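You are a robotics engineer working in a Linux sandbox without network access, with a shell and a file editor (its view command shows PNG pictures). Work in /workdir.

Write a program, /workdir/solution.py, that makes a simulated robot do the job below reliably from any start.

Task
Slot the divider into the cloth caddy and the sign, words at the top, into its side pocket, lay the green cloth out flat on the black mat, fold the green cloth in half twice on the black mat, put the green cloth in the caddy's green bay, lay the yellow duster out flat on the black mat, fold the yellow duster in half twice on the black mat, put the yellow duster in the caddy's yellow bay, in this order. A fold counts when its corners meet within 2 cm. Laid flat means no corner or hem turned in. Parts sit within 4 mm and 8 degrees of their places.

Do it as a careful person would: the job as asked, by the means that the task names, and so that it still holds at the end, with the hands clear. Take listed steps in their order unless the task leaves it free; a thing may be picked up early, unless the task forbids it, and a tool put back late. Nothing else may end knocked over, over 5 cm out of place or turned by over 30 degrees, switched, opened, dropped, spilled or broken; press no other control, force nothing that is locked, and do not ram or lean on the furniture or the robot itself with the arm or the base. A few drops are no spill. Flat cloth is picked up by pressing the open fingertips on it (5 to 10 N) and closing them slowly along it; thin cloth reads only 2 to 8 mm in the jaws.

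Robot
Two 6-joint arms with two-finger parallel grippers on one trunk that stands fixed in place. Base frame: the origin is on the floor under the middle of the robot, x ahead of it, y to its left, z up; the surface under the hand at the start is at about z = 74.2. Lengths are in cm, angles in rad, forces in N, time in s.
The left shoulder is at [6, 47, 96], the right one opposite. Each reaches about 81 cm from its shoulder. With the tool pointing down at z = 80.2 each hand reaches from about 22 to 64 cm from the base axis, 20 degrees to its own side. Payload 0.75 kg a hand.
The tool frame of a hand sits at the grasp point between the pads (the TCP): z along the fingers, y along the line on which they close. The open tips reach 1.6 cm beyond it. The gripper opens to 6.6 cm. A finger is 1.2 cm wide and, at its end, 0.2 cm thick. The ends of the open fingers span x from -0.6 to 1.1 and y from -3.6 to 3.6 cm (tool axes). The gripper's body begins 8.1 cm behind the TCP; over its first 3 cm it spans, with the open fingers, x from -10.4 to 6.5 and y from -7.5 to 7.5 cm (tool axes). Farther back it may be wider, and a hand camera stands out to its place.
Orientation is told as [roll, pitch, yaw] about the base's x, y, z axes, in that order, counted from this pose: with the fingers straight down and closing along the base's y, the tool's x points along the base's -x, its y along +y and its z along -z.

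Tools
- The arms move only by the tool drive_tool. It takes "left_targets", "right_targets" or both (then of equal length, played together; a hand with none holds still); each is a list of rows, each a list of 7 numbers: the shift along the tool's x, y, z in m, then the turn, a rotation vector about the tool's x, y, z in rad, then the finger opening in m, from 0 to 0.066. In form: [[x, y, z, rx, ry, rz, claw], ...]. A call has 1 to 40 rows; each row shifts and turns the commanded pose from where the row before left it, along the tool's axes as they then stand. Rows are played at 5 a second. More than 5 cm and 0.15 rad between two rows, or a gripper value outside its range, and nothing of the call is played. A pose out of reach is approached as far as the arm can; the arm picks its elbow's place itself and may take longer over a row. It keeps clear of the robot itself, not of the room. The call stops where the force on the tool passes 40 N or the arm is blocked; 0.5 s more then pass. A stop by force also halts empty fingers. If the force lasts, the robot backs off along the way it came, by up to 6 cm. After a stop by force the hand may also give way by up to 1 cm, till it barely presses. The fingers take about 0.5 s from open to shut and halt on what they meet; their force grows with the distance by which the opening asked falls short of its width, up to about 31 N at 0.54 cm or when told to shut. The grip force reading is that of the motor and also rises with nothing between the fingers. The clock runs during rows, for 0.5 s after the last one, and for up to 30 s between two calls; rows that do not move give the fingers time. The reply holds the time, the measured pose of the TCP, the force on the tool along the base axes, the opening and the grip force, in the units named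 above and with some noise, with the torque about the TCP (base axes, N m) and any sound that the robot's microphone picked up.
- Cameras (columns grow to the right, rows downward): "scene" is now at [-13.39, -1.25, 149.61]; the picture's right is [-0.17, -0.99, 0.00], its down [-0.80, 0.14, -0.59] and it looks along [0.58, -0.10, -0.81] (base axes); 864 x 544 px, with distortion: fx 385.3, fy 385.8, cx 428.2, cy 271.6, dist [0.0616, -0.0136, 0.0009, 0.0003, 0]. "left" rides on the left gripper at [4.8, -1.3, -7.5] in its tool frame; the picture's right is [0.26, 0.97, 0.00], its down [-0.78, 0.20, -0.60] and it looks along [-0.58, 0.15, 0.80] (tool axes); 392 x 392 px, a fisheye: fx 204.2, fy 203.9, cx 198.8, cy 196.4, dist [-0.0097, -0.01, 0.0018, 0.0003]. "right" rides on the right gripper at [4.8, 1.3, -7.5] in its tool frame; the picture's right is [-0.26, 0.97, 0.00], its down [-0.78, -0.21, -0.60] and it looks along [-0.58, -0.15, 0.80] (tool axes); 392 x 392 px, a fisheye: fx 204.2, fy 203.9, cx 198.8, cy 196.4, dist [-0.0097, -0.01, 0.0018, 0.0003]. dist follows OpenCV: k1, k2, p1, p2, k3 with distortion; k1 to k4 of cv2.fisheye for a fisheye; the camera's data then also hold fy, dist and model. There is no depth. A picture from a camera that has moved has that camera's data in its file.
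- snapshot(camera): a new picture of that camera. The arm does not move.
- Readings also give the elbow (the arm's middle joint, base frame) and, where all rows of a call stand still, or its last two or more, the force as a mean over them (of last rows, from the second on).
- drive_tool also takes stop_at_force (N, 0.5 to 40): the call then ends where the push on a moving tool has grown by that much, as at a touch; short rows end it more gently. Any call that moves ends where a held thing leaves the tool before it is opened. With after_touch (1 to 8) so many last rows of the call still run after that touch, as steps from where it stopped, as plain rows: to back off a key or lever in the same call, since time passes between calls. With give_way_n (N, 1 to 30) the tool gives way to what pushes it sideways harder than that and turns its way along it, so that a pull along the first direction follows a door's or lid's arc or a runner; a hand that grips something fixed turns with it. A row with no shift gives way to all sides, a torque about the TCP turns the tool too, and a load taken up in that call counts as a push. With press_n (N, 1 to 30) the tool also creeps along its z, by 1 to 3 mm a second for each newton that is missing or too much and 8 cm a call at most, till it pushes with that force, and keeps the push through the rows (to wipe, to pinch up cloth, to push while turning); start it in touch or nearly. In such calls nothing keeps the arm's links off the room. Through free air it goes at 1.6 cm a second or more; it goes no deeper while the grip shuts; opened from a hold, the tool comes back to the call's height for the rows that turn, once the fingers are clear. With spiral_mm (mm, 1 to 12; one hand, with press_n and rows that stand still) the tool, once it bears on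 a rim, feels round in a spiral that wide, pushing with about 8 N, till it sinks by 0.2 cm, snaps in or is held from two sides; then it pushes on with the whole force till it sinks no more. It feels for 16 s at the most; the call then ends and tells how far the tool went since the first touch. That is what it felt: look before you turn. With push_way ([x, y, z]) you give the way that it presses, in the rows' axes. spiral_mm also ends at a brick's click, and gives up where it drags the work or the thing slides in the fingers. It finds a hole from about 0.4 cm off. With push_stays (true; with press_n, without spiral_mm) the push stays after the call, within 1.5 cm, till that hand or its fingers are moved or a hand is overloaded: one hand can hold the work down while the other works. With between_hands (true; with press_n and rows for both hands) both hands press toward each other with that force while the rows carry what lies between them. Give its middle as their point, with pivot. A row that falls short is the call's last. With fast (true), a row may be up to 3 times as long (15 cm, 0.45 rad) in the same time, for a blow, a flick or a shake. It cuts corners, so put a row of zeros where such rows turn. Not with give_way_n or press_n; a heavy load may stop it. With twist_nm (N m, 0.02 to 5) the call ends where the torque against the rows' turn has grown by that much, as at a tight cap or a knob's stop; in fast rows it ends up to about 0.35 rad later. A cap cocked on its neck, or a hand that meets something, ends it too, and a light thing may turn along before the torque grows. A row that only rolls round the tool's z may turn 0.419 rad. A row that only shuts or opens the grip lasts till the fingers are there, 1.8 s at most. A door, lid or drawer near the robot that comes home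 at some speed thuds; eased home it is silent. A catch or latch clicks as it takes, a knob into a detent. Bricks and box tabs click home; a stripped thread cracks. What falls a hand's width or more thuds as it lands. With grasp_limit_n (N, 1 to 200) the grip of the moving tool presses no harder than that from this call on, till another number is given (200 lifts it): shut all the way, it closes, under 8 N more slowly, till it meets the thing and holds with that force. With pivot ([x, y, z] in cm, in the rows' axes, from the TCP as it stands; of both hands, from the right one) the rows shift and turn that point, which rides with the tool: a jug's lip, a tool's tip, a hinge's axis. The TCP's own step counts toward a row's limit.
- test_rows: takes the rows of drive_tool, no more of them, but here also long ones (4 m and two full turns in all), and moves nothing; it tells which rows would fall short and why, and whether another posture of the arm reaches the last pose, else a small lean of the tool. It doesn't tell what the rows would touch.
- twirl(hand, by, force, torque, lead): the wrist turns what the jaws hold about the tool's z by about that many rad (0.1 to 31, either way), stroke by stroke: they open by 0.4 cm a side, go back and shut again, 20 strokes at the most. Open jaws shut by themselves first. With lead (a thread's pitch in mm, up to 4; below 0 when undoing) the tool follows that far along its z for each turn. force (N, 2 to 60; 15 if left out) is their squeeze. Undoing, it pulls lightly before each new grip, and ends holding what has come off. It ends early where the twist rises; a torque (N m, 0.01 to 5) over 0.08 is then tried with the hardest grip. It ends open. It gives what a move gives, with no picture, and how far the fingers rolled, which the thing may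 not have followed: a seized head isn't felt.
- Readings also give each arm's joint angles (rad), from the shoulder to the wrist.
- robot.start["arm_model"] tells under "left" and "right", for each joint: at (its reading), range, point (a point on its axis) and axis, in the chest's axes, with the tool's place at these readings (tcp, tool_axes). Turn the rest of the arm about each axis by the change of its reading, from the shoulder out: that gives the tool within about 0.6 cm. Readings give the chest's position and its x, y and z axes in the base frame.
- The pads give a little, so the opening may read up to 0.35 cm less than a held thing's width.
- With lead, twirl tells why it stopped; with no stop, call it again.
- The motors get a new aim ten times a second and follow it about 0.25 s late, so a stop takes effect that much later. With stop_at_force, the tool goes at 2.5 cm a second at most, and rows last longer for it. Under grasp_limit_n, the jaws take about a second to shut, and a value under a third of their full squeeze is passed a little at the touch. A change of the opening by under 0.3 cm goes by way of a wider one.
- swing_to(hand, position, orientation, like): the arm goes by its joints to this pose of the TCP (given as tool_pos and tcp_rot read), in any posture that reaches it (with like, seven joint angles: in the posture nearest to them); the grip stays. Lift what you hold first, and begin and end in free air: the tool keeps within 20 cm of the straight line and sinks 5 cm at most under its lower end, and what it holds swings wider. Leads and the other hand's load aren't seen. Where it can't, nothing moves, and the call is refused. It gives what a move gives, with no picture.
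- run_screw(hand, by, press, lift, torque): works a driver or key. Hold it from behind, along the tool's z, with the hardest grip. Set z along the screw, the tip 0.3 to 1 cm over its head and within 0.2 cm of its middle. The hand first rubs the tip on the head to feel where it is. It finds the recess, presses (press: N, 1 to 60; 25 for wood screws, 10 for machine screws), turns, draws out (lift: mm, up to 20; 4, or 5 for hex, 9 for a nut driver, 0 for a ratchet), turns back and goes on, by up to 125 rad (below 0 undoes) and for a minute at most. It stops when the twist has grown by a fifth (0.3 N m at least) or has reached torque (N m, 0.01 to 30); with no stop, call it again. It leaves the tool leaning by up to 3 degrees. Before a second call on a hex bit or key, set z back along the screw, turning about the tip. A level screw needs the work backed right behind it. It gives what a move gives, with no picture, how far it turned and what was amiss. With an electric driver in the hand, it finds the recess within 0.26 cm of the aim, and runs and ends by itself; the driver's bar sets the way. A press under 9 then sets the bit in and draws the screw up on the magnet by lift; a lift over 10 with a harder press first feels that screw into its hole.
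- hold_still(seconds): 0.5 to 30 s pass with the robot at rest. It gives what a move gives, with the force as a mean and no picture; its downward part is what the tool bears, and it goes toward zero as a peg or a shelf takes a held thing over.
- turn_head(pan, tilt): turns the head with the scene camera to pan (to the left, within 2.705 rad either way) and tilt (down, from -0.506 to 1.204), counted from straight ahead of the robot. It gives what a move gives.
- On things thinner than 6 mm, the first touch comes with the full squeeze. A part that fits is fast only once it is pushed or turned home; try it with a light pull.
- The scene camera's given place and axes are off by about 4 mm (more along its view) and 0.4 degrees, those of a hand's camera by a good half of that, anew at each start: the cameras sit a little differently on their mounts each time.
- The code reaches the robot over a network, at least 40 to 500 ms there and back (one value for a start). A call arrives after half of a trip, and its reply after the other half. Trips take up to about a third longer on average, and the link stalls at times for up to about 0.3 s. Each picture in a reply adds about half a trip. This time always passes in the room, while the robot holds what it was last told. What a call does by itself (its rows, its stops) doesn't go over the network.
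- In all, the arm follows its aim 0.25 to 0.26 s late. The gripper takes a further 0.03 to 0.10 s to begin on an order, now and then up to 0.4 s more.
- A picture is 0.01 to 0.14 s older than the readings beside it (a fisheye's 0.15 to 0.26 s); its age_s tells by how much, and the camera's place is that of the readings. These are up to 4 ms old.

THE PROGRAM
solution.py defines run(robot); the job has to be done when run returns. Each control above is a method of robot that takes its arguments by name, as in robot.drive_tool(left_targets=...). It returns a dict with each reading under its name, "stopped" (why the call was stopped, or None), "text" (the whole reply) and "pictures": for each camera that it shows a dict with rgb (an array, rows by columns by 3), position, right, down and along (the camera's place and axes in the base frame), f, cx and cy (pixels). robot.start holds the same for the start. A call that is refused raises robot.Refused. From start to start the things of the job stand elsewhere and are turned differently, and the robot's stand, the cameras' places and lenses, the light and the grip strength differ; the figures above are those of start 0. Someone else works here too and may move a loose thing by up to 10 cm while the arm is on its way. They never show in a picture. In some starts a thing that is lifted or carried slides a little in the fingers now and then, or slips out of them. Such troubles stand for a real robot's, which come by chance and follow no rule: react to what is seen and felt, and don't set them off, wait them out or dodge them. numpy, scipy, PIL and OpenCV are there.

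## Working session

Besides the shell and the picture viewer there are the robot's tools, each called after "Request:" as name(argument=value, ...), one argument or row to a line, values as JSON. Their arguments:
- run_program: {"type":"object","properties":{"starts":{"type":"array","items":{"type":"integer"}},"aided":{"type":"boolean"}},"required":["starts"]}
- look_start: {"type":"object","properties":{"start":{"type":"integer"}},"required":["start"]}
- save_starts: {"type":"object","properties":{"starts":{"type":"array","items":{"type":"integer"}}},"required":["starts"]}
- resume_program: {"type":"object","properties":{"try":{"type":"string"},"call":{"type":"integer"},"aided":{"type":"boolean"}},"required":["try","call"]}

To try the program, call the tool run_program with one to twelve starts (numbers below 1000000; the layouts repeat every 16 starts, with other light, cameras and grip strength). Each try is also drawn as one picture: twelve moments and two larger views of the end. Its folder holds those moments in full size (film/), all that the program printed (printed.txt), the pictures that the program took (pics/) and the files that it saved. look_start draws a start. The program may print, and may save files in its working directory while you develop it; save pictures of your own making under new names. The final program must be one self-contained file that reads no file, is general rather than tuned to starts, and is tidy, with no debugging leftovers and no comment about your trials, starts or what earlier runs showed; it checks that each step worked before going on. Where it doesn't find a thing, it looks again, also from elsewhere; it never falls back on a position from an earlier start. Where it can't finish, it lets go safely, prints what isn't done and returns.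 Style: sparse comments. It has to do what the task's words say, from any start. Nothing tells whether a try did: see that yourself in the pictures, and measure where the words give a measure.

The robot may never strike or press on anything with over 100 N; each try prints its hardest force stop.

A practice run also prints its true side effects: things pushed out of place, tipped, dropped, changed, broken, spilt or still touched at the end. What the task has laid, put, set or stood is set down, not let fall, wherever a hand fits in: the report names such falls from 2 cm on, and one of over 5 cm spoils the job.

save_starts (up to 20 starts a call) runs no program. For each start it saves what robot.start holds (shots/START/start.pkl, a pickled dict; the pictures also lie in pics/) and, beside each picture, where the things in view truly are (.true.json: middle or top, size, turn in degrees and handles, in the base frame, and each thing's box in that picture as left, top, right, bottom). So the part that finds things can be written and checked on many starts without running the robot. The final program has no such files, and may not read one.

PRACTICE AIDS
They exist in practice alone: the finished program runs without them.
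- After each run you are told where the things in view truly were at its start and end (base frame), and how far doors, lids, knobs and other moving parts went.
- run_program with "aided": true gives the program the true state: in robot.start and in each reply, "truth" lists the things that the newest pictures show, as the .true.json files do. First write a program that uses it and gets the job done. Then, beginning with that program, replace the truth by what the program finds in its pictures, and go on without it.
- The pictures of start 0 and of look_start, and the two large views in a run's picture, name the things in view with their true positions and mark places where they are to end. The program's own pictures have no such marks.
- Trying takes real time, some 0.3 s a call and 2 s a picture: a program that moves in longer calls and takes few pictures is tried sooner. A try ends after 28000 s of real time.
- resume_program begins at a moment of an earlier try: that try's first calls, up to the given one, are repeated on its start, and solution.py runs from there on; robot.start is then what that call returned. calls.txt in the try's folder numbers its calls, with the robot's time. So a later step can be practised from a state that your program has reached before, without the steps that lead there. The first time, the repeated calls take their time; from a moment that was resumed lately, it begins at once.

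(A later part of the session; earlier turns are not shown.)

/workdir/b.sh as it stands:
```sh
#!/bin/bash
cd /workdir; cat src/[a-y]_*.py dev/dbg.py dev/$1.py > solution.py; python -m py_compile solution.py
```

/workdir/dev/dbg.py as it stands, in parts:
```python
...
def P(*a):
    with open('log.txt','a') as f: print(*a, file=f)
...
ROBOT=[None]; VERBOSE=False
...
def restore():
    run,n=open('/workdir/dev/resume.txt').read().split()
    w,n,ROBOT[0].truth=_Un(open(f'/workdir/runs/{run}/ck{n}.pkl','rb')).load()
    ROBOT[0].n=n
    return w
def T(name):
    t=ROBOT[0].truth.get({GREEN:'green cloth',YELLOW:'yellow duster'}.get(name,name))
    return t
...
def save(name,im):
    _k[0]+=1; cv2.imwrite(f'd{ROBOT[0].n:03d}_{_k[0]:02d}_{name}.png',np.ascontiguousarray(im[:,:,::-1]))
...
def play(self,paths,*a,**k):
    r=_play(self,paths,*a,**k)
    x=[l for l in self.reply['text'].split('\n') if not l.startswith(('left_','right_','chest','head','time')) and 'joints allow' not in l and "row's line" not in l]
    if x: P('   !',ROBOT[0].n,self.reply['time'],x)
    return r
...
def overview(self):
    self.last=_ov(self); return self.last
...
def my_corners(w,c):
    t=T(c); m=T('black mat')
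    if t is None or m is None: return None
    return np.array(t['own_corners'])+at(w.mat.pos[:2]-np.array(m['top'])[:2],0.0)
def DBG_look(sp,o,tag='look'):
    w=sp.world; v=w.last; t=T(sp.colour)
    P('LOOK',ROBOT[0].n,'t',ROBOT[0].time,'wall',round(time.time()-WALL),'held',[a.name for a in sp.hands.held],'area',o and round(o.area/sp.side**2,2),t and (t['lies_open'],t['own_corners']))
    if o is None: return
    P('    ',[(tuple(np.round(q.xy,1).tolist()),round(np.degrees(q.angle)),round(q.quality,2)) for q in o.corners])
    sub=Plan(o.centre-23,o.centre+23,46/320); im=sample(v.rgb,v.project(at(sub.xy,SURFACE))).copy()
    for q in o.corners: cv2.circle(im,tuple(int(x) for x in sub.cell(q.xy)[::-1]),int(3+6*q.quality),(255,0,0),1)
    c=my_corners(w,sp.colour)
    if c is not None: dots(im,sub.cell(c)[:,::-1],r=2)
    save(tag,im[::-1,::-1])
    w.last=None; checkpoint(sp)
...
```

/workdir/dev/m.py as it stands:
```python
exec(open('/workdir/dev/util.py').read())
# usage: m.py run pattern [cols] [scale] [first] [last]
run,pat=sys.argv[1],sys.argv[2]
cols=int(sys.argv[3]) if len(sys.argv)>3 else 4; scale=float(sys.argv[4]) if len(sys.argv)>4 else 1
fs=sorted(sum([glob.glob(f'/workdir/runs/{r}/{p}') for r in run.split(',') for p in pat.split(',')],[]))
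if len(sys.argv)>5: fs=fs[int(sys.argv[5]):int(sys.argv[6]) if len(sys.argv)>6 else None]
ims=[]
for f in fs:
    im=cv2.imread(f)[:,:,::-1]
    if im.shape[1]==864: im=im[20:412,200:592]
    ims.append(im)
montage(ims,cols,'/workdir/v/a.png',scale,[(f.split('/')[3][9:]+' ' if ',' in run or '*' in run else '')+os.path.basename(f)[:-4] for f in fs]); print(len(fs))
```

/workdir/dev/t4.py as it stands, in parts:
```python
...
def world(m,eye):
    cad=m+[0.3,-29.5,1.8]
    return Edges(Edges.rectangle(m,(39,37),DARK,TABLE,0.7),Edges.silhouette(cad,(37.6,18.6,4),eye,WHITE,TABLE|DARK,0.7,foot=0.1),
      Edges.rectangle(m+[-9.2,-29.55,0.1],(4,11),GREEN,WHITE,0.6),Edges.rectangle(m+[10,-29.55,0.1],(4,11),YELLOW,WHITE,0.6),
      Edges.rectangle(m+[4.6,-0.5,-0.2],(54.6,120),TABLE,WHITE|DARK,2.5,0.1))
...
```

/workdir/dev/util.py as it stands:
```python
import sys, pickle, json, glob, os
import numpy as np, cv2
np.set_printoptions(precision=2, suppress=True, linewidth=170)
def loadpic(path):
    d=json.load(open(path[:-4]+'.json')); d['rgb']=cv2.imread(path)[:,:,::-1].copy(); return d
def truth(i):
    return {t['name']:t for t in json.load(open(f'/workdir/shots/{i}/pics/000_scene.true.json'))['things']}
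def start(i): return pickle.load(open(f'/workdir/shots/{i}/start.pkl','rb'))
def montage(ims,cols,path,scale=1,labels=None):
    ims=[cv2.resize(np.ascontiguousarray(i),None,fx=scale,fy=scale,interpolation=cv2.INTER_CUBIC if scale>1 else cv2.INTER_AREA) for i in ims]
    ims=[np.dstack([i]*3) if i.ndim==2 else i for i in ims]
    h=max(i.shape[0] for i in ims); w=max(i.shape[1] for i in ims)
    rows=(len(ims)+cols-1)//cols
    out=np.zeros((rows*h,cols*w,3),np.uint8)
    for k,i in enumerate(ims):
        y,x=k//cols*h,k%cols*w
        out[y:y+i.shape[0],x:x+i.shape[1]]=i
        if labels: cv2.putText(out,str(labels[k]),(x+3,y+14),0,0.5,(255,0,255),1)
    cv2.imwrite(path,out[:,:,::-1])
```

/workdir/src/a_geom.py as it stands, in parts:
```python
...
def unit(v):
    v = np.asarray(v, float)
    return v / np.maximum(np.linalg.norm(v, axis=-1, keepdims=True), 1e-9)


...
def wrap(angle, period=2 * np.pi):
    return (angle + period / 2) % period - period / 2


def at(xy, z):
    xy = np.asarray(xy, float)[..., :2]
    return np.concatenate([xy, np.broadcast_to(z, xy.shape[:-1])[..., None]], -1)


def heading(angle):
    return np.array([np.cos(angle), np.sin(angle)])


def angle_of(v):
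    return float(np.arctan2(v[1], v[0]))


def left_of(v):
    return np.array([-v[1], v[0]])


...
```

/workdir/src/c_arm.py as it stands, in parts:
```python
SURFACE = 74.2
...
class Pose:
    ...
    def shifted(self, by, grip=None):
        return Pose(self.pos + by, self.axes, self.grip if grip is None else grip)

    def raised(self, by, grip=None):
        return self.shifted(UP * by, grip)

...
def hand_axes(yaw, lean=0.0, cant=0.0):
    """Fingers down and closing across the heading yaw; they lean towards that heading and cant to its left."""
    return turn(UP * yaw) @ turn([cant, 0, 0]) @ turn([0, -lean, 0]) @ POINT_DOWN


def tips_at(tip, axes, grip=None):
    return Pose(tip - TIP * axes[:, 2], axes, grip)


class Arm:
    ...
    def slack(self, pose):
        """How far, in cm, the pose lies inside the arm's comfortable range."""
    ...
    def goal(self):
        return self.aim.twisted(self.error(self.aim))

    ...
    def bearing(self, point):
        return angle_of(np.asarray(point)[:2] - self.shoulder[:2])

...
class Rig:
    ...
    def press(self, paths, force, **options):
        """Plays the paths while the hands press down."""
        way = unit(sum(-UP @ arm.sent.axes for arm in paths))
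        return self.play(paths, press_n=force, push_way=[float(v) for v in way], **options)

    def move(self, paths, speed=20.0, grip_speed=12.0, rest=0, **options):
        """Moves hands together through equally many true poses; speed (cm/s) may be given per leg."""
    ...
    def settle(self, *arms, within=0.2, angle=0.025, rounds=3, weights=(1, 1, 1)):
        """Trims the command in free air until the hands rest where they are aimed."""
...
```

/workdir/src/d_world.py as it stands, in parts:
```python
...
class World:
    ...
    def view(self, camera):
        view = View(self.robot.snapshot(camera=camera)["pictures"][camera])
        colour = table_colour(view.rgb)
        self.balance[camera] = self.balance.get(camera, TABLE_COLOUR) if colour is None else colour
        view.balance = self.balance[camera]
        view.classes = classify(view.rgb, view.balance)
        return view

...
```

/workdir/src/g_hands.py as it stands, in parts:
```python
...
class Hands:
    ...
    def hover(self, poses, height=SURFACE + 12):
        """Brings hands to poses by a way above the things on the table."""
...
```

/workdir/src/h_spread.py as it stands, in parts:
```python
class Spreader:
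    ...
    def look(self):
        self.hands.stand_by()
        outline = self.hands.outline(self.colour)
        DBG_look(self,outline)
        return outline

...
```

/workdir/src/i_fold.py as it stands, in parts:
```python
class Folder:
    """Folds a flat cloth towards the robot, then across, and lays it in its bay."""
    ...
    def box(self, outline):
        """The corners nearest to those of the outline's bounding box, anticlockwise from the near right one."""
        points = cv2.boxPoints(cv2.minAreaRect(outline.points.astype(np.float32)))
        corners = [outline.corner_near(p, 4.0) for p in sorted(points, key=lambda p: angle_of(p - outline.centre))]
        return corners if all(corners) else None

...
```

```bash
cd /workdir; for s in 1 6; do echo == $s; tail -22 runs/018_start$s/log.txt | cut -c1-220; done; for s in 4 5; do echo == $s; sed -n '/^LOOK/,$p' runs/018_start$s/log.txt | grep -v '^     \[' | cut -c1-230; done
```

```text
== 1
sign (array([ 42.75, -10.9 ,  77.7 ]), 106.93098199442025, array([0., 0., 1.]))
   in_hand [-0.13 -0.03  2.62] [ 0.02 -0.03 -0.03  0.08  0.3  -0.04] 1.08
   in_hand [-0.19 -0.08  2.61] [-0.06 -0.05 -0.01  0.17 -0.08 -0.02] 1.08
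   miss [-0.    0.04  0.14  0.1   0.12 -0.15]
   down [-0.02  0.09 -1.51  0.14  0.04 -0.42] 2.5999999999999996 None [ 0.5 -0.1  2.3]
   press [-0.02  0.06  0.17 -0.01  0.26 -0.64] [-0.2  -1.19  7.37]
sign None
sign None
sign None
sign None
sign None
Traceback (most recent call last):
  File "solution.py", line 1625, in run
    try: fn(ROBOT[0])
         ~~^^^^^^^^^^
  File "solution.py", line 1726, in run
    rig=Rig(robot); w=World(rig); rig.park(); w.survey(); w.calibrate(); f=Fitter(w); f.place(f.divider); f.place(f.sign)
                                                                                                          ~~~~~~~^^^^^^^^
  File "solution.py", line 1047, in place
    raise Trouble(f"the {plate.name} is not in its place")
<run_path>.Trouble: the sign is not in its place

== 6
   press [ 0.79  0.1  -2.75 -0.24  8.22 -1.76] [10.52  2.19  8.71]
   in_hand [-2.44  0.07  2.75] [ 0.86  0.02  0.94  0.15 12.69  0.02] 1.09
   miss [-0.04 -0.04  0.02  0.04  0.03  0.  ]
   down [-0.07  0.2  -3.27  0.37  0.27  0.19] 3.5999999999999996 stopped in row 4 (right hand): the force on the tool changed by as much as was asked; the commanded pose now lies on the row's line, as far along as the to
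   ! 65 109.2 ['the right tool went since the first touch: [0.1, -0.05, -3.37]', 'stopped in row 5 (right hand): it sank and bears again, or is held from two sides; the commanded pose is now the measured one']
   spiral [-0.23  0.32  0.16  1.09  0.83  0.4 ] ['head pan, tilt: [0.0, 0.901]', 'stopped in row 5 (right hand): it sank and bears again, or is held from two sides; the commanded pose is now the measured one']
divider (array([ 48.77, -35.73,  78.1 ]), 90.73123180194814, array([-0.07,  0.03,  1.  ]))
divider (array([ 48.77, -35.73,  78.12]), 90.75186029513546, array([-0.08,  0.03,  1.  ]))
divider (array([ 48.77, -35.73,  78.11]), 90.73764804443536, array([-0.08,  0.03,  1.  ]))
divider (array([ 48.77, -35.73,  78.1 ]), 90.72293112700929, array([-0.07,  0.03,  1.  ]))
divider (array([ 48.77, -35.73,  78.1 ]), 90.73452014787816, array([-0.08,  0.03,  1.  ]))
Traceback (most recent call last):
  File "solution.py", line 1625, in run
    try: fn(ROBOT[0])
         ~~^^^^^^^^^^
  File "solution.py", line 1726, in run
    rig=Rig(robot); w=World(rig); rig.park(); w.survey(); w.calibrate(); f=Fitter(w); f.place(f.divider); f.place(f.sign)
                                                                                      ~~~~~~~^^^^^^^^^^^
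  File "solution.py", line 1047, in place
    raise Trouble(f"the {plate.name} is not in its place")
<run_path>.Trouble: the divider is not in its place

== 4
LOOK 77 t 128.0 wall 109 held [] area 0.23 (0.2, [[44.0, 34.7, 75.1], [35.5, 30.0, 74.3], [30.8, 21.4, 74.3], [45.0, 33.8, 75.9]])
   locate left [ 0.3  -0.15] [0.02 0.02] 92 0.023 1336
   pinched left 0.55 at [31.49 19.94] miss [ 0.14 -0.31] [ 0.48 -0.41  0.05] [-2.2  2.5  7.1] 138.8
LOOK 87 t 150.2 wall 173 held ['left'] area 0.4 (0.38, [[31.7, -1.3, 74.5], [42.1, 7.9, 75.7], [34.0, 33.1, 77.0], [43.8, 15.3, 74.5]])
   locate right [-0.45  0.15] [0. 0.] 0 0.038 1325
   pinched right 0.38 at [30.43  1.46] miss [-0.03  0.26] [0.36 0.57 0.27] [ 2.1  2.3 11.2] 163.9
   span 31.807952269045153 31.742354581341182 [ 2.4 -6.   1.5] [3.3 4.2 2.8]
   span 33.80795226904515 33.66306768515276 [ 4.1 -6.2  2.1] [2.7 4.5 2.5]
   span 35.80795226904515 35.46618143080583 [ 2.6 -7.3  2.1] [2.2 5.7 1.6]
   span 37.80795226904515 37.1372886398471 [ 3.4 -8.5  2.2] [2.5 6.4 1.5]
LOOK 104 t 179.2 wall 303 held ['left', 'right'] area 0.52 (0.46, [[53.4, -24.2, 74.5], [44.4, -3.4, 74.5], [54.9, 15.5, 76.3], [38.0, -2.5, 74.5]])
   hem 0.77 [37.96 -2.91] [ 54.07 -24.63]
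   hem 0.63 [55.46 14.76] [37.96 -2.91]
   locate left [0.15 0.3 ] [-0.08 -0.09] 57 0.013 1373
   locate right [-0.45 -0.45] [ 0.04 -0.12] 74 0.076 1344
   pinched left 0.38 at [38.77 -4.18] miss [ 0.1  -0.23] [ 0.8  -0.17  0.38] [-0.6  2.5  8.3] 203.3
   pinched right 0.42 at [ 52.58 -20.86] miss [0.34 0.18] [0.91 0.17 0.22] [2.6 1.  6.9] 203.3
   span 23.647080554043384 22.46327151708609 [-3.5  0.4 -3.3] [-2.1  0.6 -3.3]
LOOK 124 t 224.2 wall 435 held [] area 1.0 (1.0, [[57.4, -17.1, 74.7], [30.0, -17.5, 74.8], [29.8, 10.2, 74.6], [56.6, 9.4, 75.7]])
FLAT
   locate left [-0.45 -0.45] [0.02 0.1 ] 76 0.024 1513
   locate right [-1.05  0.3 ] [ 0.   -0.12] 57 0.022 1425
   pinched left 0.32 at [57.35  7.74] miss [ 0.24 -0.27] [ 0.34 -0.69  0.63] [-1.5  1.5  6.7] 238.2
   pinched right 0.4 at [ 58.4 -16.4] miss [0.14 0.13] [0.06 0.46 0.33] [-6.8 -3.1  8.1] 238.2
   targets [array([31.72,  9.98]), array([ 31.88, -17.71])] [array([31.55,  9.75]), array([ 32.08, -18.3 ])]
   locate left [-0.  -0.3] [ 0.09 -0.11] 93 0.007 1265
   locate right [-0.    0.15] [0.04 0.01] 80 0.011 1344
STATE over 138 t 244.0 [0.25, 0.38] (0.51, [[34.9, -17.5, 78.3], [32.1, -18.1, 74.8], [31.5, 9.6, 74.6], [34.2, 8.6, 79.7]])
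   laid [(array([ 0.06, -0.24,  0.24]), 0.25), (array([0.01, 0.1 , 0.02]), 0.38)]
LOOK 147 t 259.5 wall 529 held [] area 0.53 (0.51, [[29.9, -16.1, 75.9], [31.3, -17.1, 74.7], [28.7, 10.4, 74.6], [28.8, 10.3, 75.1]])
   locate right [-0.3   0.15] [0.02 0.04] 132 0.009 1384
   pinched right 0.38 at [ 36.55 -17.56] miss [0.06 0.17] [0.03 0.53 0.5 ] [0.4 0.6 7.8] 272.3
   targets [array([27.84,  1.53]), array([43.19,  3.08])] [array([28.21,  3.06]), array([42.67,  4.26])]
   pull 6.0 end [34.8   0.58] [6.34 3.05]
   own 0 [0. 0. 0.]
STATE over 159 t 280.1 [4.54, 0.23] (0.28, [[28.4, 0.0, 78.2], [30.3, -1.4, 78.4], [28.3, 3.0, 74.6], [28.3, 2.8, 75.1]])
   laid [(array([-0.03,  0.03,  0.24]), 0.23)]
   ! 164 289.0 ['right hand out of reach, approached as far as the arm can: row 6 (row 6: joint 2 at its end (1 is at the shoulder); short by 1.4 cm and 0.017 rad)']
LOOK 167 t 293.2 wall 613 held [] area 0.3 (0.29, [[28.0, 1.4, 75.5], [29.8, 0.1, 76.4], [28.1, 3.6, 74.5], [28.2, 3.5, 75.1]])
   locate right [0.15 0.15] [0.02 0.03] 41 0.015 1386
   pinched right 0.42 at [28.17 -4.71] miss [0.25 0.52] [0.78 0.29 1.22] [ 0.7 -0.1  9.2] 306.9
STATE hang 177 t 315.0 [4.54, 0.15] (0.18, [[37.6, -29.4, 74.7], [41.3, -40.8, 97.4], [30.2, -32.9, 75.5], [31.6, -31.6, 75.1]])
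STATE in 179 t 320.1 [4.54, 0.17] (0.28, [[37.6, -29.3, 74.7], [40.5, -32.0, 75.6], [30.1, -33.1, 74.9], [31.5, -31.7, 74.8]])
STATE end 183 t 326.9 [6.59, 6.55] (0.28, [[37.4, -30.0, 74.7], [40.9, -32.9, 75.6], [30.1, -33.1, 74.9], [31.6, -31.7, 74.9]])
== 5
LOOK 81 t 106.9 wall 96 held [] area 0.23 (0.2, [[39.6, 34.0, 74.8], [31.0, 29.6, 74.3], [26.1, 21.7, 74.3], [40.2, 34.3, 76.1]])
   locate left [ 0.15 -0.15] [-0.05 -0.01] 70 0.021 1323
   pinched left 0.34 at [26.63 21.29] miss [ 0.12 -0.19] [ 0.36 -0.01  0.16] [1.2 0.7 9. ] 117.7
LOOK 93 t 127.8 wall 149 held ['left'] area 0.71 (0.71, [[28.3, -5.2, 75.0], [43.2, 13.7, 74.3], [34.5, 31.8, 77.5], [38.9, 15.5, 74.3]])
   locate right [-0.3   0.15] [-0.1  -0.03] 81 0.011 1370
   pinched right 0.47 at [29.73 -3.88] miss [0.02 0.06] [-0.68  0.62  0.17] [-2.6 -2.3  7. ] 137.6
   span 37.111924546199 36.81728394054475 [ 3.8 -5.7  2.3] [4.1 5.8 1.8]
   span 39.111924546199 38.699877759808714 [ 4.  -6.5  1.8] [3.5 5.8 2.1]
LOOK 107 t 148.5 wall 214 held ['left', 'right'] area 0.51 (0.46, [[54.2, -23.5, 75.7], [38.8, -2.7, 74.5], [54.6, 15.7, 76.4], [37.7, -1.9, 74.7]])
   hem 1.3 [54.14 17.21] [37.69 -1.02]
   hem 0.87 [37.69 -1.02] [ 54.16 -21.65]
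   locate left [-1.05  0.3 ] [-0.12  0.26] 71 0.047 1340
   locate right [-0.15  0.45] [-0.09 -0.09] 51 0.01 1433
   pinched left 0.39 at [53.19 16.05] miss [ 0.04 -0.06] [ 0.46 -0.36  0.09] [ 1.8 -0.2  9.2] 176.8
   pinched right 0.49 at [38.72  0.07] miss [0.22 0.35] [0.52 0.24 0.55] [-3.4 -5.9  7.7] 176.8
   span 22.396128865807775 22.273458043235326 [-3.1  4.4 -4.3] [-3.6 -2.8 -2.6]
   span 24.396128865807775 23.162409548633967 [-2.6  0.9 -4.3] [-3.   0.5 -1.9]
LOOK 128 t 196.9 wall 355 held [] area 1.01 (0.99, [[29.4, -14.9, 74.7], [31.4, 12.9, 74.7], [57.1, 11.2, 74.5], [56.3, -16.2, 75.5]])
   hem 1.49 [31.2  13.72] [ 29.35 -14.13]
   hem 1.21 [ 29.35 -14.13] [ 57.13 -15.42]
   locate left [-0.15 -0.3 ] [ 0.05 -0.01] 109 0.011 1346
   locate right [0.3  0.15] [-0.04  0.02] 57 0.017 1356
   pinched left 0.42 at [30.85 12.24] miss [ 0.11 -0.18] [ 0.25 -0.51  0.38] [-0.1  0.6  8.2] 207.5
   pinched right 0.49 at [ 29.09 -12.63] miss [0.13 0.22] [0.55 0.13 0.23] [1.4 0.3 7.6] 207.5
   span 25.441460053429452 24.71027239152114 [  4.1 -11.3   2.1] [3.2 9.7 1. ]
   span 27.441460053429452 25.47261606190215 [  3.1 -15.9   1.9] [ 2.4 14.8  1.8]
LOOK 147 t 224.7 wall 413 held [] area 1.01 (1.0, [[57.2, -16.8, 75.2], [55.2, 10.4, 74.7], [28.3, 8.7, 74.5], [30.3, -19.1, 74.5]])
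FLAT
   locate left [-0.6 -0.3] [-0.06  0.08] 98 0.013 1482
   locate right [-0.9   0.15] [-0.05 -0.01] 48 0.015 1437
   pinched left 0.34 at [55.65 10.16] miss [ 0.33 -0.21] [ 0.35 -0.32  0.57] [-7.7  4.   8.1] 235.5
   pinched right 0.23 at [ 57.9 -14.6] miss [0.24 0.14] [0.42 0.39 0.25] [-7.  -3.5  8. ] 235.5
   targets [array([29.93,  9.64]), array([ 32.41, -18.28])] [array([29.38,  9.92]), array([ 31.47, -18.05])]
   locate left [ 0.3  -0.15] [ 0.13 -0.06] 85 0.014 1254
   locate right [-0.    0.45] [-0.11 -0.05] 87 0.011 1274
STATE over 161 t 240.2 [0.31, 0.21] (0.51, [[33.9, -17.6, 79.1], [31.9, 8.9, 79.1], [29.8, 10.1, 74.5], [31.3, -17.8, 74.5]])
   laid [(array([ 0.06,  0.02, -0.06]), 0.31), (array([ 0.06,  0.01, -0.08]), 0.21)]
LOOK 169 t 251.1 wall 488 held [] area 0.53 (0.52, [[30.7, -18.3, 75.2], [28.3, 8.8, 75.6], [27.9, 8.8, 74.5], [30.3, -18.8, 74.5]])
   locate right [-0.3   0.15] [ 0.04 -0.03] 168 0.012 1365
   pinched right 0.42 at [ 36.85 -17.82] miss [0.14 0.08] [0.14 0.23 0.51] [-2.1  0.7  7.8] 267.4
   targets [array([28.47,  3.32]), array([42.2 ,  4.64])] [array([28.92,  3.89]), array([43.25,  4.5 ])]
   pull 4.0 end [35.48  1.25] [6.26 3.29]
   own 0 [0. 0. 0.]
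STATE over 182 t 273.4 [4.5, 0.31] (0.31, [[30.7, 2.5, 78.5], [29.2, 3.8, 75.6], [28.8, 3.9, 74.5], [27.4, -4.3, 75.7]])
   laid [(array([ 0.05, -0.01, -0.05]), 0.31)]
   ! 186 278.5 ['right hand out of reach, approached as far as the arm can: row 6 (row 6: joint 2 at its end (1 is at the shoulder); short by 1.3 cm and 0.017 rad)']
LOOK 189 t 281.9 wall 579 held [] area 0.32 (0.31, [[30.3, 2.8, 75.8], [29.1, 2.9, 75.5], [28.7, 3.1, 74.5], [27.5, -5.1, 75.7]])
   locate right [-0.45  0.45] [-0.1  -0.01] 50 0.036 1369
   pinched right 0.0 at [28.15 -4.93] miss [0.31 0.62] [0.64 0.58 0.32] [-2.4 -3.5  9.5] 292.4
stow failed
```

```bash
cd /workdir; python dev/m.py 018_start4 'd*.png' 6 0.9 4; for s in 10 2; do echo == $s; sed -n '/^LOOK/,$p' runs/018_start$s/log.txt | grep -v '^     \[\|locate\|span' | cut -c1-200; done
```

```text
27
== 10
LOOK 81 t 132.1 wall 112 held [] area 0.23 (0.19, [[40.4, 35.6, 74.7], [33.0, 29.7, 74.3], [29.6, 21.7, 74.5], [40.9, 36.5, 77.8]])
   pinched left 0.48 at [31.52 20.61] miss [ 0.14 -0.21] [ 0.08 -0.16  0.34] [-0.4  1.7  8.6] 144.7
LOOK 92 t 156.0 wall 186 held ['left'] area 0.42 (0.41, [[39.7, 1.6, 74.5], [33.3, 6.5, 76.9], [32.1, 33.0, 75.1], [33.1, 17.4, 74.2]])
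   pinched right 0.61 at [41.09  1.47] miss [0.16 0.33] [-0.15  0.92  0.7 ] [-2.2  0.2  8.3] 168.8
LOOK 108 t 185.5 wall 287 held ['left', 'right'] area 0.52 (0.49, [[54.9, -20.9, 74.6], [37.1, -4.6, 74.7], [53.8, 16.4, 75.3], [41.8, -3.4, 74.5]])
   hem 0.79 [53.89 15.8 ] [37.36 -4.66]
   hem 0.69 [37.36 -4.66] [ 55.22 -22.37]
   pinched left 0.31 at [52.52 15.18] miss [ 0.12 -0.14] [ 0.3  -0.39  0.33] [-1.6  0.7  7.5] 205.8
   pinched right 0.37 at [38.13 -3.36] miss [-0.01  0.11] [0.11 0.49 0.53] [-1.7 -2.2  8.6] 205.8
LOOK 129 t 227.8 wall 412 held [] area 1.01 (1.0, [[28.6, -15.3, 74.7], [56.2, -16.1, 75.2], [57.4, 11.0, 74.5], [30.2, 12.5, 74.4]])
FLAT
   pinched left 0.37 at [58.08  9.76] miss [ 0.51 -0.59] [ 0.17 -0.86  0.9 ] [-7.7  4.7  9.1] 240.9
   pinched right 0.31 at [ 57.4  -14.89] miss [0.14 0.26] [0.25 0.68 0.57] [-1.9 -1.6  9.2] 240.9
   targets [array([32.86, 12.82]), array([ 30.98, -15.2 ])] [array([31.85, 12.32]), array([ 31.18, -15.76])]
STATE over 142 t 246.8 [0.27, 0.24] (0.53, [[30.8, -15.8, 74.7], [33.7, -15.2, 79.2], [34.5, 10.9, 77.3], [31.5, 12.1, 74.5]])
   laid [(array([-0.04, -0.1 ,  0.12]), 0.31), (array([-0.03,  0.03, -0.01]), 0.27)]
LOOK 150 t 262.0 wall 514 held [] area 0.55 (0.52, [[28.6, -15.6, 74.6], [29.8, -15.1, 75.9], [29.4, 12.2, 75.7], [27.7, 12.1, 74.5]])
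   pinched right 0.71 at [ 35.04 -15.65] miss [0.18 0.26] [0.27 0.49 0.59] [-3.1 -1.4  8. ] 274.3
   targets [array([28.17,  3.64]), array([43.07,  4.4 ])] [array([27.45,  3.69]), array([42.5 ,  4.21])]
   pull 6.0 end [34.04  0.5 ] [6.5  3.38]
   own 0 [0. 0. 0.]
STATE over 161 t 281.8 [4.45, 0.65] (0.27, [[29.0, -2.7, 79.3], [29.8, -0.2, 80.3], [28.9, 3.7, 75.6], [27.2, 3.5, 74.5]])
   laid [(array([0.14, 0.01, 0.23]), 0.71)]
   ! 166 291.1 ['right hand out of reach, approached as far as the arm can: row 6 (row 6: joint 2 at its end (1 is at the shoulder); short by 1.3 cm and 0.017 rad)']
LOOK 169 t 295.1 wall 629 held [] area 0.3 (0.27, [[27.4, 3.1, 76.3], [28.6, 4.3, 75.8], [27.8, 4.8, 75.3], [26.3, 4.6, 74.4]])
   pinched right 0.27 at [27.16 -2.53] miss [0.35 0.31] [ 1.04 -0.18  1.07] [-0.7 -1.6  7.6] 308.7
STATE hang 179 t 316.9 [4.45, 0.27] (0.18, [[44.0, -43.9, 94.9], [38.2, -29.5, 75.2], [33.1, -29.6, 75.2], [31.2, -30.2, 79.1]])
STATE in 181 t 321.8 [4.45, 0.31] (0.22, [[43.6, -31.6, 76.8], [37.8, -29.3, 75.0], [33.0, -29.6, 75.3], [30.0, -32.7, 77.7]])
STATE end 185 t 328.6 [6.6, 6.6] (0.22, [[43.7, -31.7, 75.9], [37.7, -29.3, 74.7], [33.0, -29.5, 75.2], [30.0, -32.7, 77.6]])
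== 2
LOOK 114 t 204.4 wall 228 held [] area 0.24 (0.19, [[44.4, 42.5, 74.8], [35.5, 38.1, 74.3], [31.3, 28.3, 74.3], [43.6, 43.6, 78.7]])
   ! 115 208.0 ['stops so far: 1, the hardest at 40 N']
   ! 117 209.6 ['stops so far: 1, the hardest at 40 N']
   ! 118 210.6 ['stops so far: 1, the hardest at 40 N']
   ! 119 211.9 ['stops so far: 1, the hardest at 40 N']
   ! 120 215.1 ['stops so far: 1, the hardest at 40 N']
   pinched left 0.47 at [33.06 28.41] miss [ 0.04 -0.05] [0.2  0.01 0.08] [-2.1  0.4  8.2] 215.1
   ! 121 216.2 ['stops so far: 1, the hardest at 40 N']
   ! 122 220.8 ['stops so far: 1, the hardest at 40 N']
   ! 124 225.1 ['stops so far: 1, the hardest at 40 N']
LOOK 125 t 225.1 wall 286 held ['left'] area 0.46 (0.45, [[36.2, 0.4, 74.6], [28.1, 12.5, 74.5], [34.6, 36.0, 77.6], [36.5, 18.0, 74.5]])
   ! 126 228.8 ['stops so far: 1, the hardest at 40 N']
   ! 128 230.3 ['stops so far: 1, the hardest at 40 N']
   ! 129 231.4 ['stops so far: 1, the hardest at 40 N']
   ! 130 232.5 ['stops so far: 1, the hardest at 40 N']
   ! 131 233.8 ['stops so far: 1, the hardest at 40 N']
   ! 132 237.0 ['stops so far: 1, the hardest at 40 N']
   pinched right 0.5 at [35.71  2.39] miss [-0.1   0.09] [0.18 0.2  0.24] [-2.  -3.5  7.1] 237.0
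   ! 133 238.2 ['stops so far: 1, the hardest at 40 N']
   ! 134 241.4 ['stops so far: 1, the hardest at 40 N']
   ! 135 242.5 ['stops so far: 1, the hardest at 40 N']
   ! 136 243.6 ['stops so far: 1, the hardest at 40 N']
   ! 138 245.7 ['stops so far: 1, the hardest at 40 N']
   ! 139 248.8 ['stops so far: 2, the hardest at 49 N', 'stopped in row 11 (right hand): the force on the tool passed its limit at 49 N (the readings are from after the stop); the commanded pose is no
LOOK 140 t 248.8 wall 370 held ['left', 'right'] area 0.51 (0.49, [[52.6, -17.0, 80.1], [40.8, -1.1, 75.2], [54.5, 19.7, 76.4], [36.1, 3.2, 74.5]])
   hem 0.75 [54.56 21.69] [36.46  4.36]
   ! 141 250.5 ['stops so far: 2, the hardest at 49 N']
   ! 142 251.4 ['stops so far: 3, the hardest at 52 N', 'stopped in row 1 (right hand): the force on the tool passed its limit at 52 N (the readings are from after the stop); the commanded pose is now
   ! 143 254.7 ['stops so far: 3, the hardest at 52 N']
   ! 146 256.5 ['stops so far: 3, the hardest at 52 N']
   ! 147 257.5 ['stops so far: 3, the hardest at 52 N']
   ! 148 258.6 ['stops so far: 3, the hardest at 52 N']
   ! 149 259.9 ['stops so far: 3, the hardest at 52 N']
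   ! 150 263.1 ['stops so far: 3, the hardest at 52 N']
   pinched left 0.68 at [52.72 20.4 ] miss [ 0.21 -0.1 ] [ 0.4  -0.32  0.44] [ 3.7 -1.9  8.3] 263.1
   pinched right 0.43 at [37.52  5.42] miss [0.09 0.12] [0.62 0.42 0.4 ] [ 0.  -2.   9.9] 263.1
   ! 151 264.6 ['stops so far: 3, the hardest at 52 N']
   ! 152 268.3 ['stops so far: 3, the hardest at 52 N']
   ! 153 269.4 ['stops so far: 3, the hardest at 52 N']
   ! 155 271.1 ['stops so far: 3, the hardest at 52 N']
   ! 156 274.5 ['stops so far: 3, the hardest at 52 N']
   ! 157 275.3 ['stops so far: 3, the hardest at 52 N']
   ! 158 282.8 ['stops so far: 3, the hardest at 52 N']
   ! 159 285.7 ['stops so far: 3, the hardest at 52 N']
LOOK 160 t 285.7 wall 478 held [] area 0.84 (0.82, [[30.3, -12.0, 74.5], [36.6, 14.9, 74.5], [58.3, 14.0, 74.8], [56.9, -11.5, 75.4]])
   hem 1.44 [37.   16.13] [ 30.75 -11.25]
   hem 1.26 [ 30.75 -11.25] [ 58.09 -10.87]
   ! 161 289.2 ['stops so far: 3, the hardest at 52 N']
   ! 164 291.0 ['stops so far: 3, the hardest at 52 N']
   ! 165 292.3 ['stops so far: 3, the hardest at 52 N']
   ! 166 293.3 ['stops so far: 3, the hardest at 52 N']
   ! 167 294.6 ['stops so far: 3, the hardest at 52 N']
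   ! 168 297.8 ['stops so far: 3, the hardest at 52 N']
   pinched left 0.49 at [36.36 14.77] miss [ 0.22 -0.25] [ 0.65 -0.6   0.15] [-1.5  3.5  8.9] 297.8
   pinched right 0.43 at [30.6  -9.75] miss [0.12 0.12] [0.3  0.17 0.27] [-0.5 -2.8  7.1] 297.8
   ! 169 298.9 ['stops so far: 3, the hardest at 52 N']
   ! 170 301.7 ['stops so far: 3, the hardest at 52 N']
   ! 171 302.8 ['stops so far: 3, the hardest at 52 N']
   ! 172 303.9 ['stops so far: 3, the hardest at 52 N']
   ! 174 305.6 ['stops so far: 3, the hardest at 52 N']
   ! 175 308.6 ['stops so far: 3, the hardest at 52 N']
   ! 176 309.7 ['stops so far: 3, the hardest at 52 N']
   ! 177 326.9 ['stops so far: 3, the hardest at 52 N']
   ! 178 329.9 ['stops so far: 3, the hardest at 52 N']
LOOK 179 t 329.9 wall 590 held [] area 1.01 (0.98, [[56.8, -12.9, 75.0], [56.8, 14.7, 75.3], [30.2, 15.9, 74.5], [29.7, -12.0, 74.5]])
   hem 1.38 [58.39 16.  ] [30.52 17.1 ]
   hem 1.03 [30.52 17.1 ] [ 30.73 -11.18]
   ! 180 333.5 ['stops so far: 3, the hardest at 52 N']
   ! 183 335.4 ['stops so far: 3, the hardest at 52 N']
   ! 184 336.4 ['stops so far: 3, the hardest at 52 N']
   ! 185 337.7 ['stops so far: 3, the hardest at 52 N']
   ! 186 346.4 ['stops so far: 3, the hardest at 52 N']
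   pinched left 0.61 at [30.36 15.6 ] miss [ 0.14 -0.15] [ 0.55 -0.26  0.16] [ 1.8 -0.4  8.1] 346.4
   pinched right 0.4 at [30.16 -9.79] miss [0.16 0.15] [0.68 0.48 0.26] [-0.8 -2.8  7.6] 346.4
   ! 187 348.0 ['stops so far: 3, the hardest at 52 N']
   ! 188 350.6 ['stops so far: 3, the hardest at 52 N']
   ! 189 351.7 ['stops so far: 3, the hardest at 52 N']
   ! 191 353.4 ['stops so far: 3, the hardest at 52 N']
   ! 192 356.4 ['stops so far: 3, the hardest at 52 N']
   ! 193 357.3 ['stops so far: 3, the hardest at 52 N']
   ! 194 360.1 ['stops so far: 3, the hardest at 52 N']
   ! 195 363.0 ['stops so far: 3, the hardest at 52 N']
LOOK 196 t 363.0 wall 662 held [] area 1.01 (0.99, [[30.6, -15.3, 74.5], [28.5, 12.6, 74.5], [55.5, 14.4, 74.7], [56.1, -12.3, 75.9]])
FLAT
   ! 197 366.6 ['stops so far: 3, the hardest at 52 N']
   ! 200 368.5 ['stops so far: 3, the hardest at 52 N']
   ! 201 369.5 ['stops so far: 3, the hardest at 52 N']
   ! 202 370.6 ['stops so far: 3, the hardest at 52 N']
   ! 203 372.0 ['stops so far: 3, the hardest at 52 N']
   ! 204 375.5 ['stops so far: 3, the hardest at 52 N']
   pinched left 0.38 at [56.35 13.98] miss [-0.06 -0.  ] [-0.06 -0.61  0.31] [ 5.2 -4.2  9.2] 375.5
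   pinched right 0.52 at [ 58.41 -10.12] miss [0.48 0.2 ] [0.56 0.58 0.57] [5.3 5.3 7.9] 375.5
   ! 205 376.6 ['stops so far: 3, the hardest at 52 N']
   targets [array([31.2 , 14.12]), array([ 32.87, -13.75])] [array([30.57, 13.74]), array([ 32.8 , -13.81])]
   ! 207 380.6 ['stops so far: 3, the hardest at 52 N']
STATE over 210 t 380.6 [0.29, 0.25] (0.52, [[32.6, -14.0, 74.5], [30.4, 13.7, 74.5], [33.7, 13.2, 78.3], [35.1, -12.5, 79.0]])
   ! 211 382.9 ['stops so far: 3, the hardest at 52 N']
   ! 212 383.9 ['stops so far: 3, the hardest at 52 N']
   laid [(array([ 0.02,  0.02, -0.09]), 0.29), (array([ 0.05, -0.09, -0.12]), 0.25)]
   ! 213 386.2 ["left hand out of reach, approached as far as the arm can: row 8 (row 8: the arm would meet the robot's body; short by 0.5 cm and 0.0 rad)", 'stops so far: 3, the hardest at 52 N']
   ! 216 391.3 ['stops so far: 3, the hardest at 52 N']
LOOK 217 t 391.3 wall 736 held [] area 0.53 (0.52, [[29.8, -15.2, 74.5], [27.6, 12.4, 74.4], [27.9, 12.5, 75.2], [29.9, -14.2, 75.1]])
   ! 218 394.9 ['stops so far: 3, the hardest at 52 N']
   ! 220 396.4 ['stops so far: 3, the hardest at 52 N']
   ! 221 397.5 ['stops so far: 3, the hardest at 52 N']
   ! 222 398.5 ['stops so far: 3, the hardest at 52 N']
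   ! 223 399.8 ['stops so far: 3, the hardest at 52 N']
   ! 224 404.2 ['stops so far: 3, the hardest at 52 N']
   pinched left 0.43 at [34.08 14.39] miss [ 0.27 -0.27] [ 0.46 -0.63  0.4 ] [-1.   0.   7.2] 404.2
   ! 225 405.3 ['stops so far: 3, the hardest at 52 N']
   ! 226 407.1 ['stops so far: 3, the hardest at 52 N']
   targets [array([29.23, -5.74]), array([43.64, -5.28])] [array([28.34, -6.92]), array([42.82, -5.95])]
   pull 6.0 end [34.67 -3.55] [ 6.78 -2.35]
   ! 228 411.1 ['stops so far: 3, the hardest at 52 N']
   own 0 [0. 0. 0.]
STATE over 230 t 411.1 [0.4, 4.52] (0.26, [[28.4, -6.6, 74.5], [31.8, 1.6, 79.0], [29.2, -2.1, 77.5], [28.6, -5.6, 75.1]])
   ! 231 412.8 ['stops so far: 3, the hardest at 52 N']
   ! 232 413.9 ['stops so far: 3, the hardest at 52 N']
   ! 233 414.9 ['stops so far: 3, the hardest at 52 N']
   laid [(array([-0.07,  0.04, -0.06]), 0.4)]
   ! 234 416.8 ['left hand out of reach, approached as far as the arm can: row 6 (row 6: joint 2 at its end (1 is at the shoulder); short by 1.3 cm and 0.017 rad)', 'stops so far: 3, the hardest at 52
   ! 236 420.6 ['stops so far: 3, the hardest at 52 N']
LOOK 237 t 420.6 wall 821 held [] area 0.29 (0.27, [[27.2, -4.5, 74.4], [26.8, -2.4, 76.9], [28.0, -5.0, 76.2], [27.5, -3.7, 75.0]])
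   ! 238 424.2 ['stops so far: 3, the hardest at 52 N']
   ! 240 425.6 ['stops so far: 4, the hardest at 52 N', 'stopped in row 3 (right hand): the force on the tool passed its limit at 42 N (the readings are from after the stop); the commanded pose is now
   ! 241 426.9 ['stops so far: 4, the hardest at 52 N']
   ! 242 430.2 ['stops so far: 4, the hardest at 52 N']
   pinched right 0.86 at [27.91  4.07] miss [-0.15  0.41] [ 0.3  -0.13  0.98] [4.2 4.9 7.4] 430.2
   ! 243 431.2 ['stops so far: 4, the hardest at 52 N']
   ! 244 437.5 ['stops so far: 4, the hardest at 52 N']
STATE hang 245 t 437.5 [4.52, 0.67] (0.15, [[39.3, -20.1, 79.4], [33.2, -32.0, 98.3], [30.7, -31.7, 94.9], [32.0, -29.7, 95.2]])
   ! 246 442.0 ['stops so far: 4, the hardest at 52 N']
STATE in 247 t 442.0 [4.52, 0.67] (0.22, [[43.3, -19.5, 74.7], [35.0, -21.0, 80.8], [33.7, -21.0, 80.0], [34.3, -19.9, 78.9]])
   ! 248 444.7 ['stops so far: 4, the hardest at 52 N']
   ! 250 447.6 ['stops so far: 4, the hardest at 52 N']
STATE end 251 t 447.6 [6.61, 6.59] (0.28, [[43.2, -19.5, 74.7], [35.2, -18.7, 80.5], [31.4, -21.3, 78.6], [32.7, -20.3, 77.9]])
```

View /workdir/v/a.png

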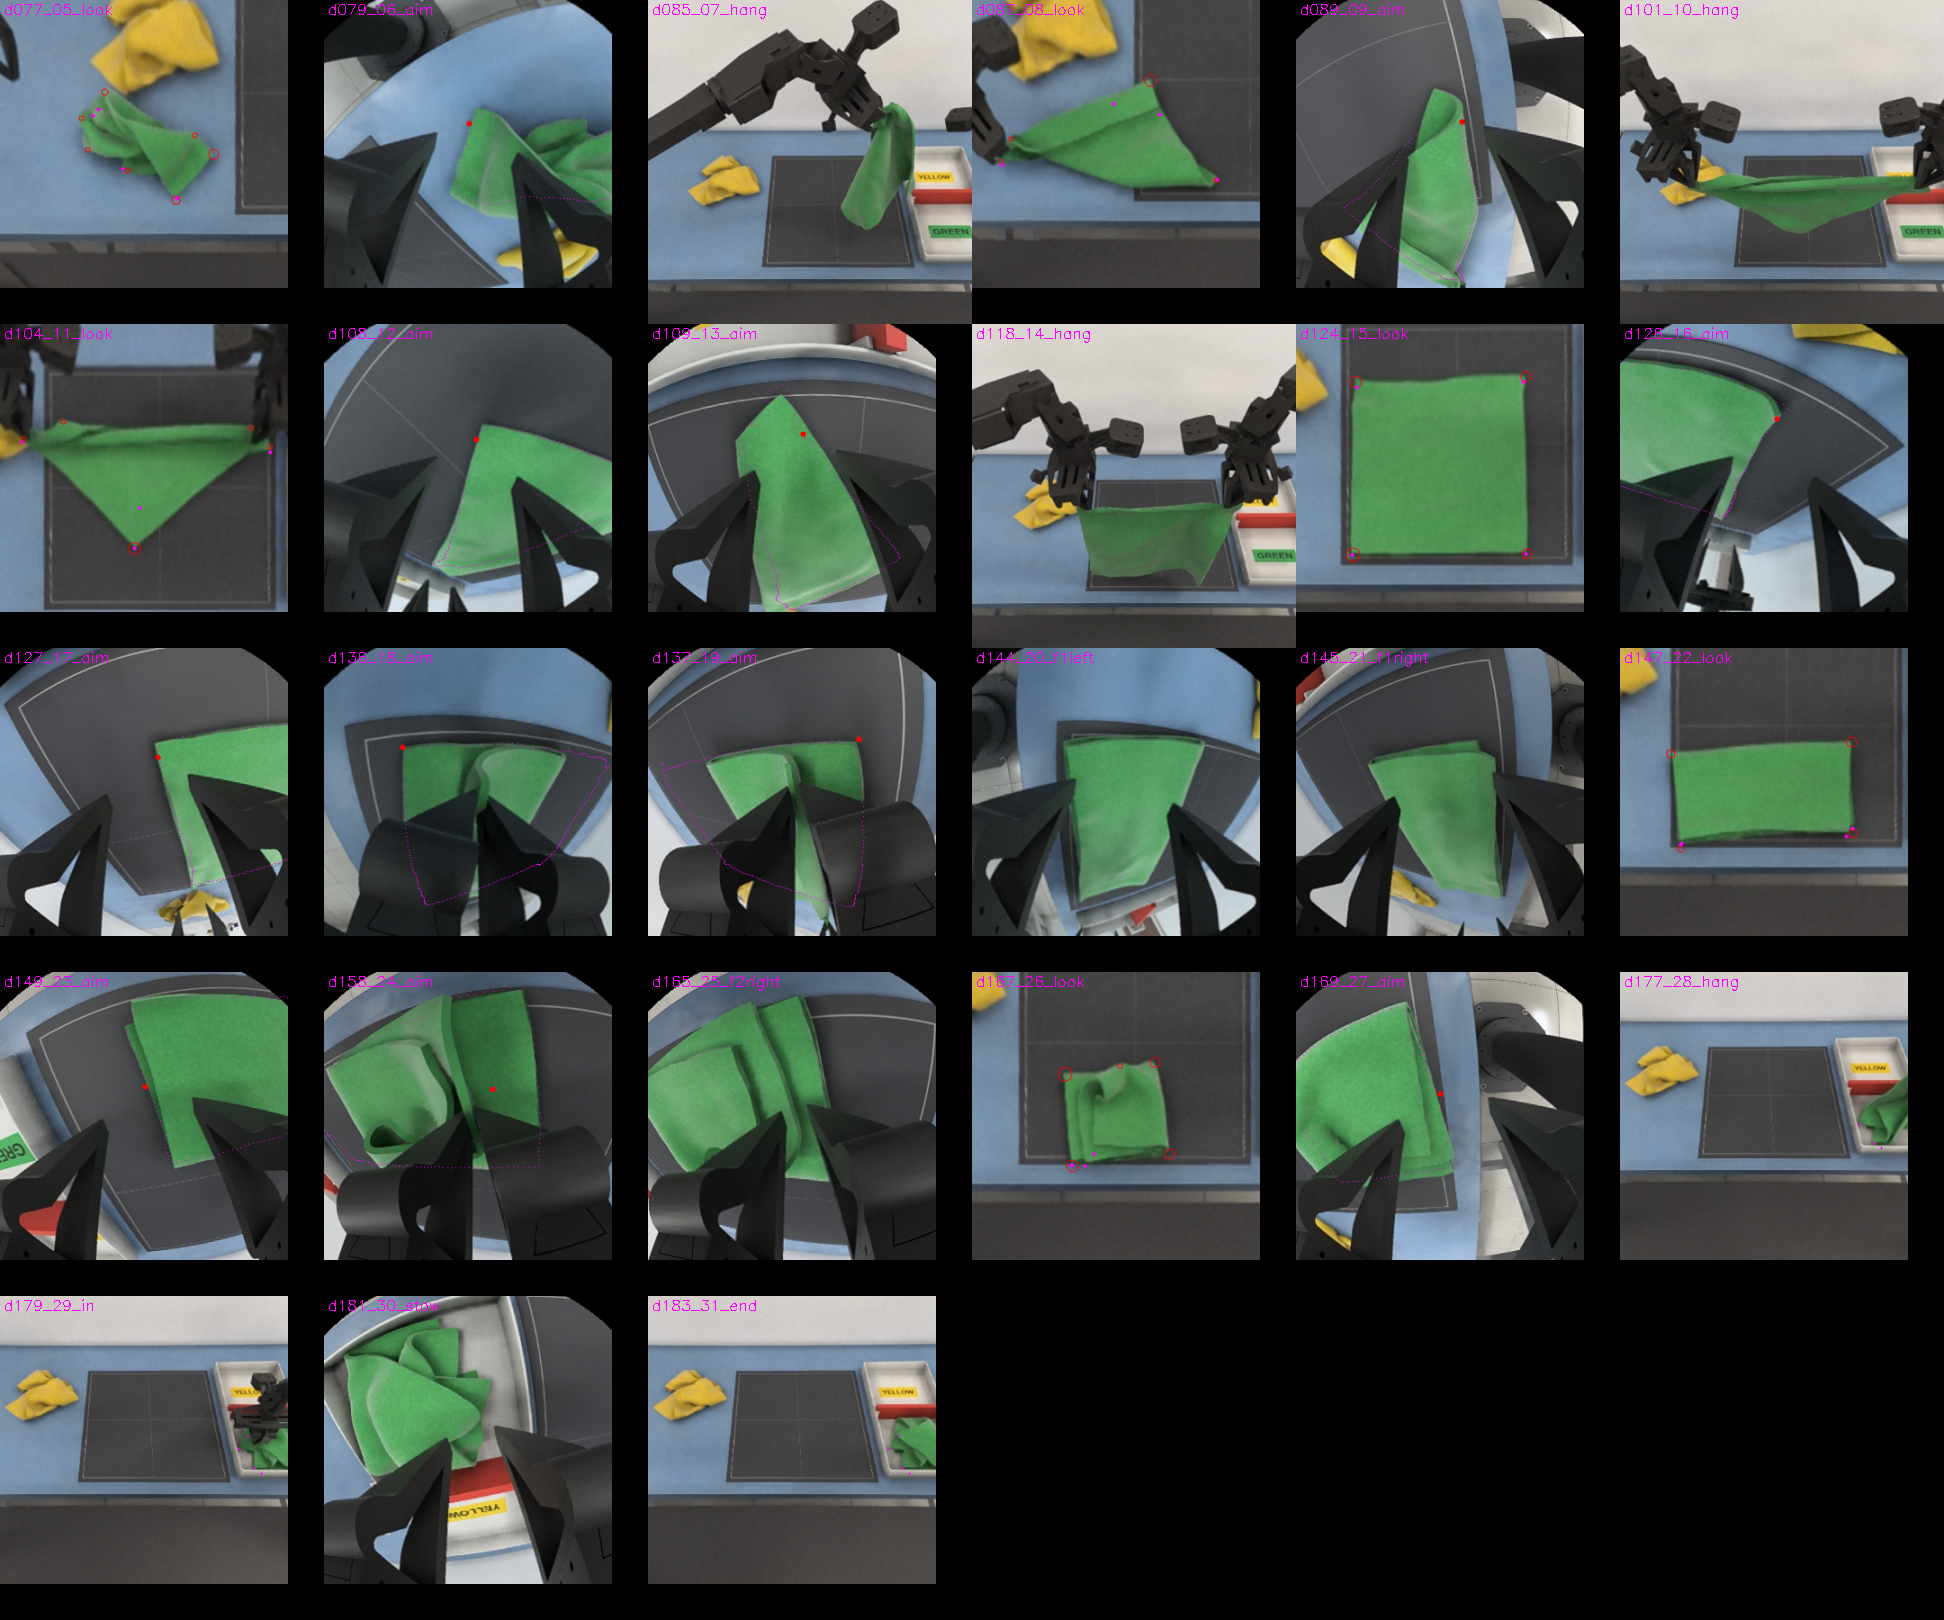

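```bash
cd /workdir; sed -i "s/not l.startswith(('left_','right_','chest','head','time'))/not l.startswith(('left_','right_','chest','head','time','stops so'))/" dev/dbg.py
cat > dev/x2.py <<'E'
def zs(sp,tag=''):
    v=sp.world.overview(); c=my_corners(sp.world,sp.colour)
    P('  ',tag,'n',ROBOT[0].n,'w',[a.width for a in sp.rig.arms],np.round(c-[0,0,74.2],1).tolist(),T(sp.colour)['lies_open'])
def shot(sp,arm,tag):
    v=sp.world.view(arm.name); save(tag,v.rgb[20:300,56:336])
def press_close(sp,arm,g0,g1,n,force,pic=None):
    grips=np.r_[[g0]*2,np.linspace(g0,g1,n+1)[1:],g1]
    sp.rig.press({arm:[arm.aim.shifted(arm.aim.axes[:,0]*0.012*(k%2),g) for k,g in enumerate(grips)]},force)
    P('     close',g1,'w',arm.width,'tip',arm.pose.tip-[0,0,74.2],'F',arm.force)
    if pic: shot(sp,arm,pic)
def try_pinch(sp,arm,rim,inward,bite,opening,cant,force,tag,steps=3,lift=6):
    rig=sp.rig; h=sp.hands
    yaws=[angle_of(left_of(inward)),angle_of(-left_of(inward))]
    yaw=min(yaws,key=lambda y:abs(wrap(y-arm.bearing(rim))))
    sg=np.sign(inward@left_of(heading(yaw)))
    pose=tips_at(at(rim+(bite-opening/2*np.cos(cant))*inward,SURFACE+opening/2*np.sin(cant)),hand_axes(yaw,0.1,cant*sg),opening)
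    P(tag,'bite',bite,'open',opening,'cant',cant,'F',force,'slack',arm.slack(pose),'tip',pose.tip)
    h.hover({arm:pose.raised(5)})
    rig.move({arm:pose.raised(1.6)},10,rest=1); rig.settle(arm,within=0.15,rounds=2,weights=(1,1,.4))
    rig.move({arm:pose.raised(-0.2)},4); shot(sp,arm,tag+'0')
    gs=np.linspace(opening,0,steps+1)
    for k in range(steps): press_close(sp,arm,gs[k],gs[k+1],int(np.ceil(9/steps)),force,tag+str(k+1))
    rig.move({arm:arm.pose.shifted(at(inward*lift*.3,lift),0.0)},8,rest=2); shot(sp,arm,tag+'up'); zs(sp,tag)
    return pose
def put_back(sp,arm,pose,inward):
    rig=sp.rig
    rig.move({arm:[pose.shifted(at(inward*1.0,1.0),0.0),pose.shifted(at(-inward*0.5,0.8),0.0)]},8)
    rig.move({arm:[arm.goal.raised(.2,4.5),arm.goal.raised(6,4.5)]},10,grip_speed=5)
E
cat > dev/p_e.py <<'E'
exec(open('/workdir/dev/x2.py').read())
@guarded
def run(robot):
    sp=restore(); f=Folder(sp); rig=sp.rig; zs(sp)
    for tag,arm,kw in (('A',rig.right,(3.0,5.0,0,6)),('B',rig.left,(3.2,5.0,0.1,6)),('C',rig.right,(7.2,6.5,0,8)),('D',rig.left,(4.5,6.0,0.05,9))):
        o=sp.look(); c=f.box(o); a,b=(c[0].xy,c[1].xy) if arm is rig.right else (c[3].xy,c[2].xy)
        inward=-arm.side*left_of(unit(b-a))
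        pose=try_pinch(sp,arm,(a+b)/2,inward,*kw,tag); put_back(sp,arm,pose,inward)
    sp.look()
E
echo "018_start5 169" > dev/resume.txt; ./b.sh p_e
```

```text
(no output)
```

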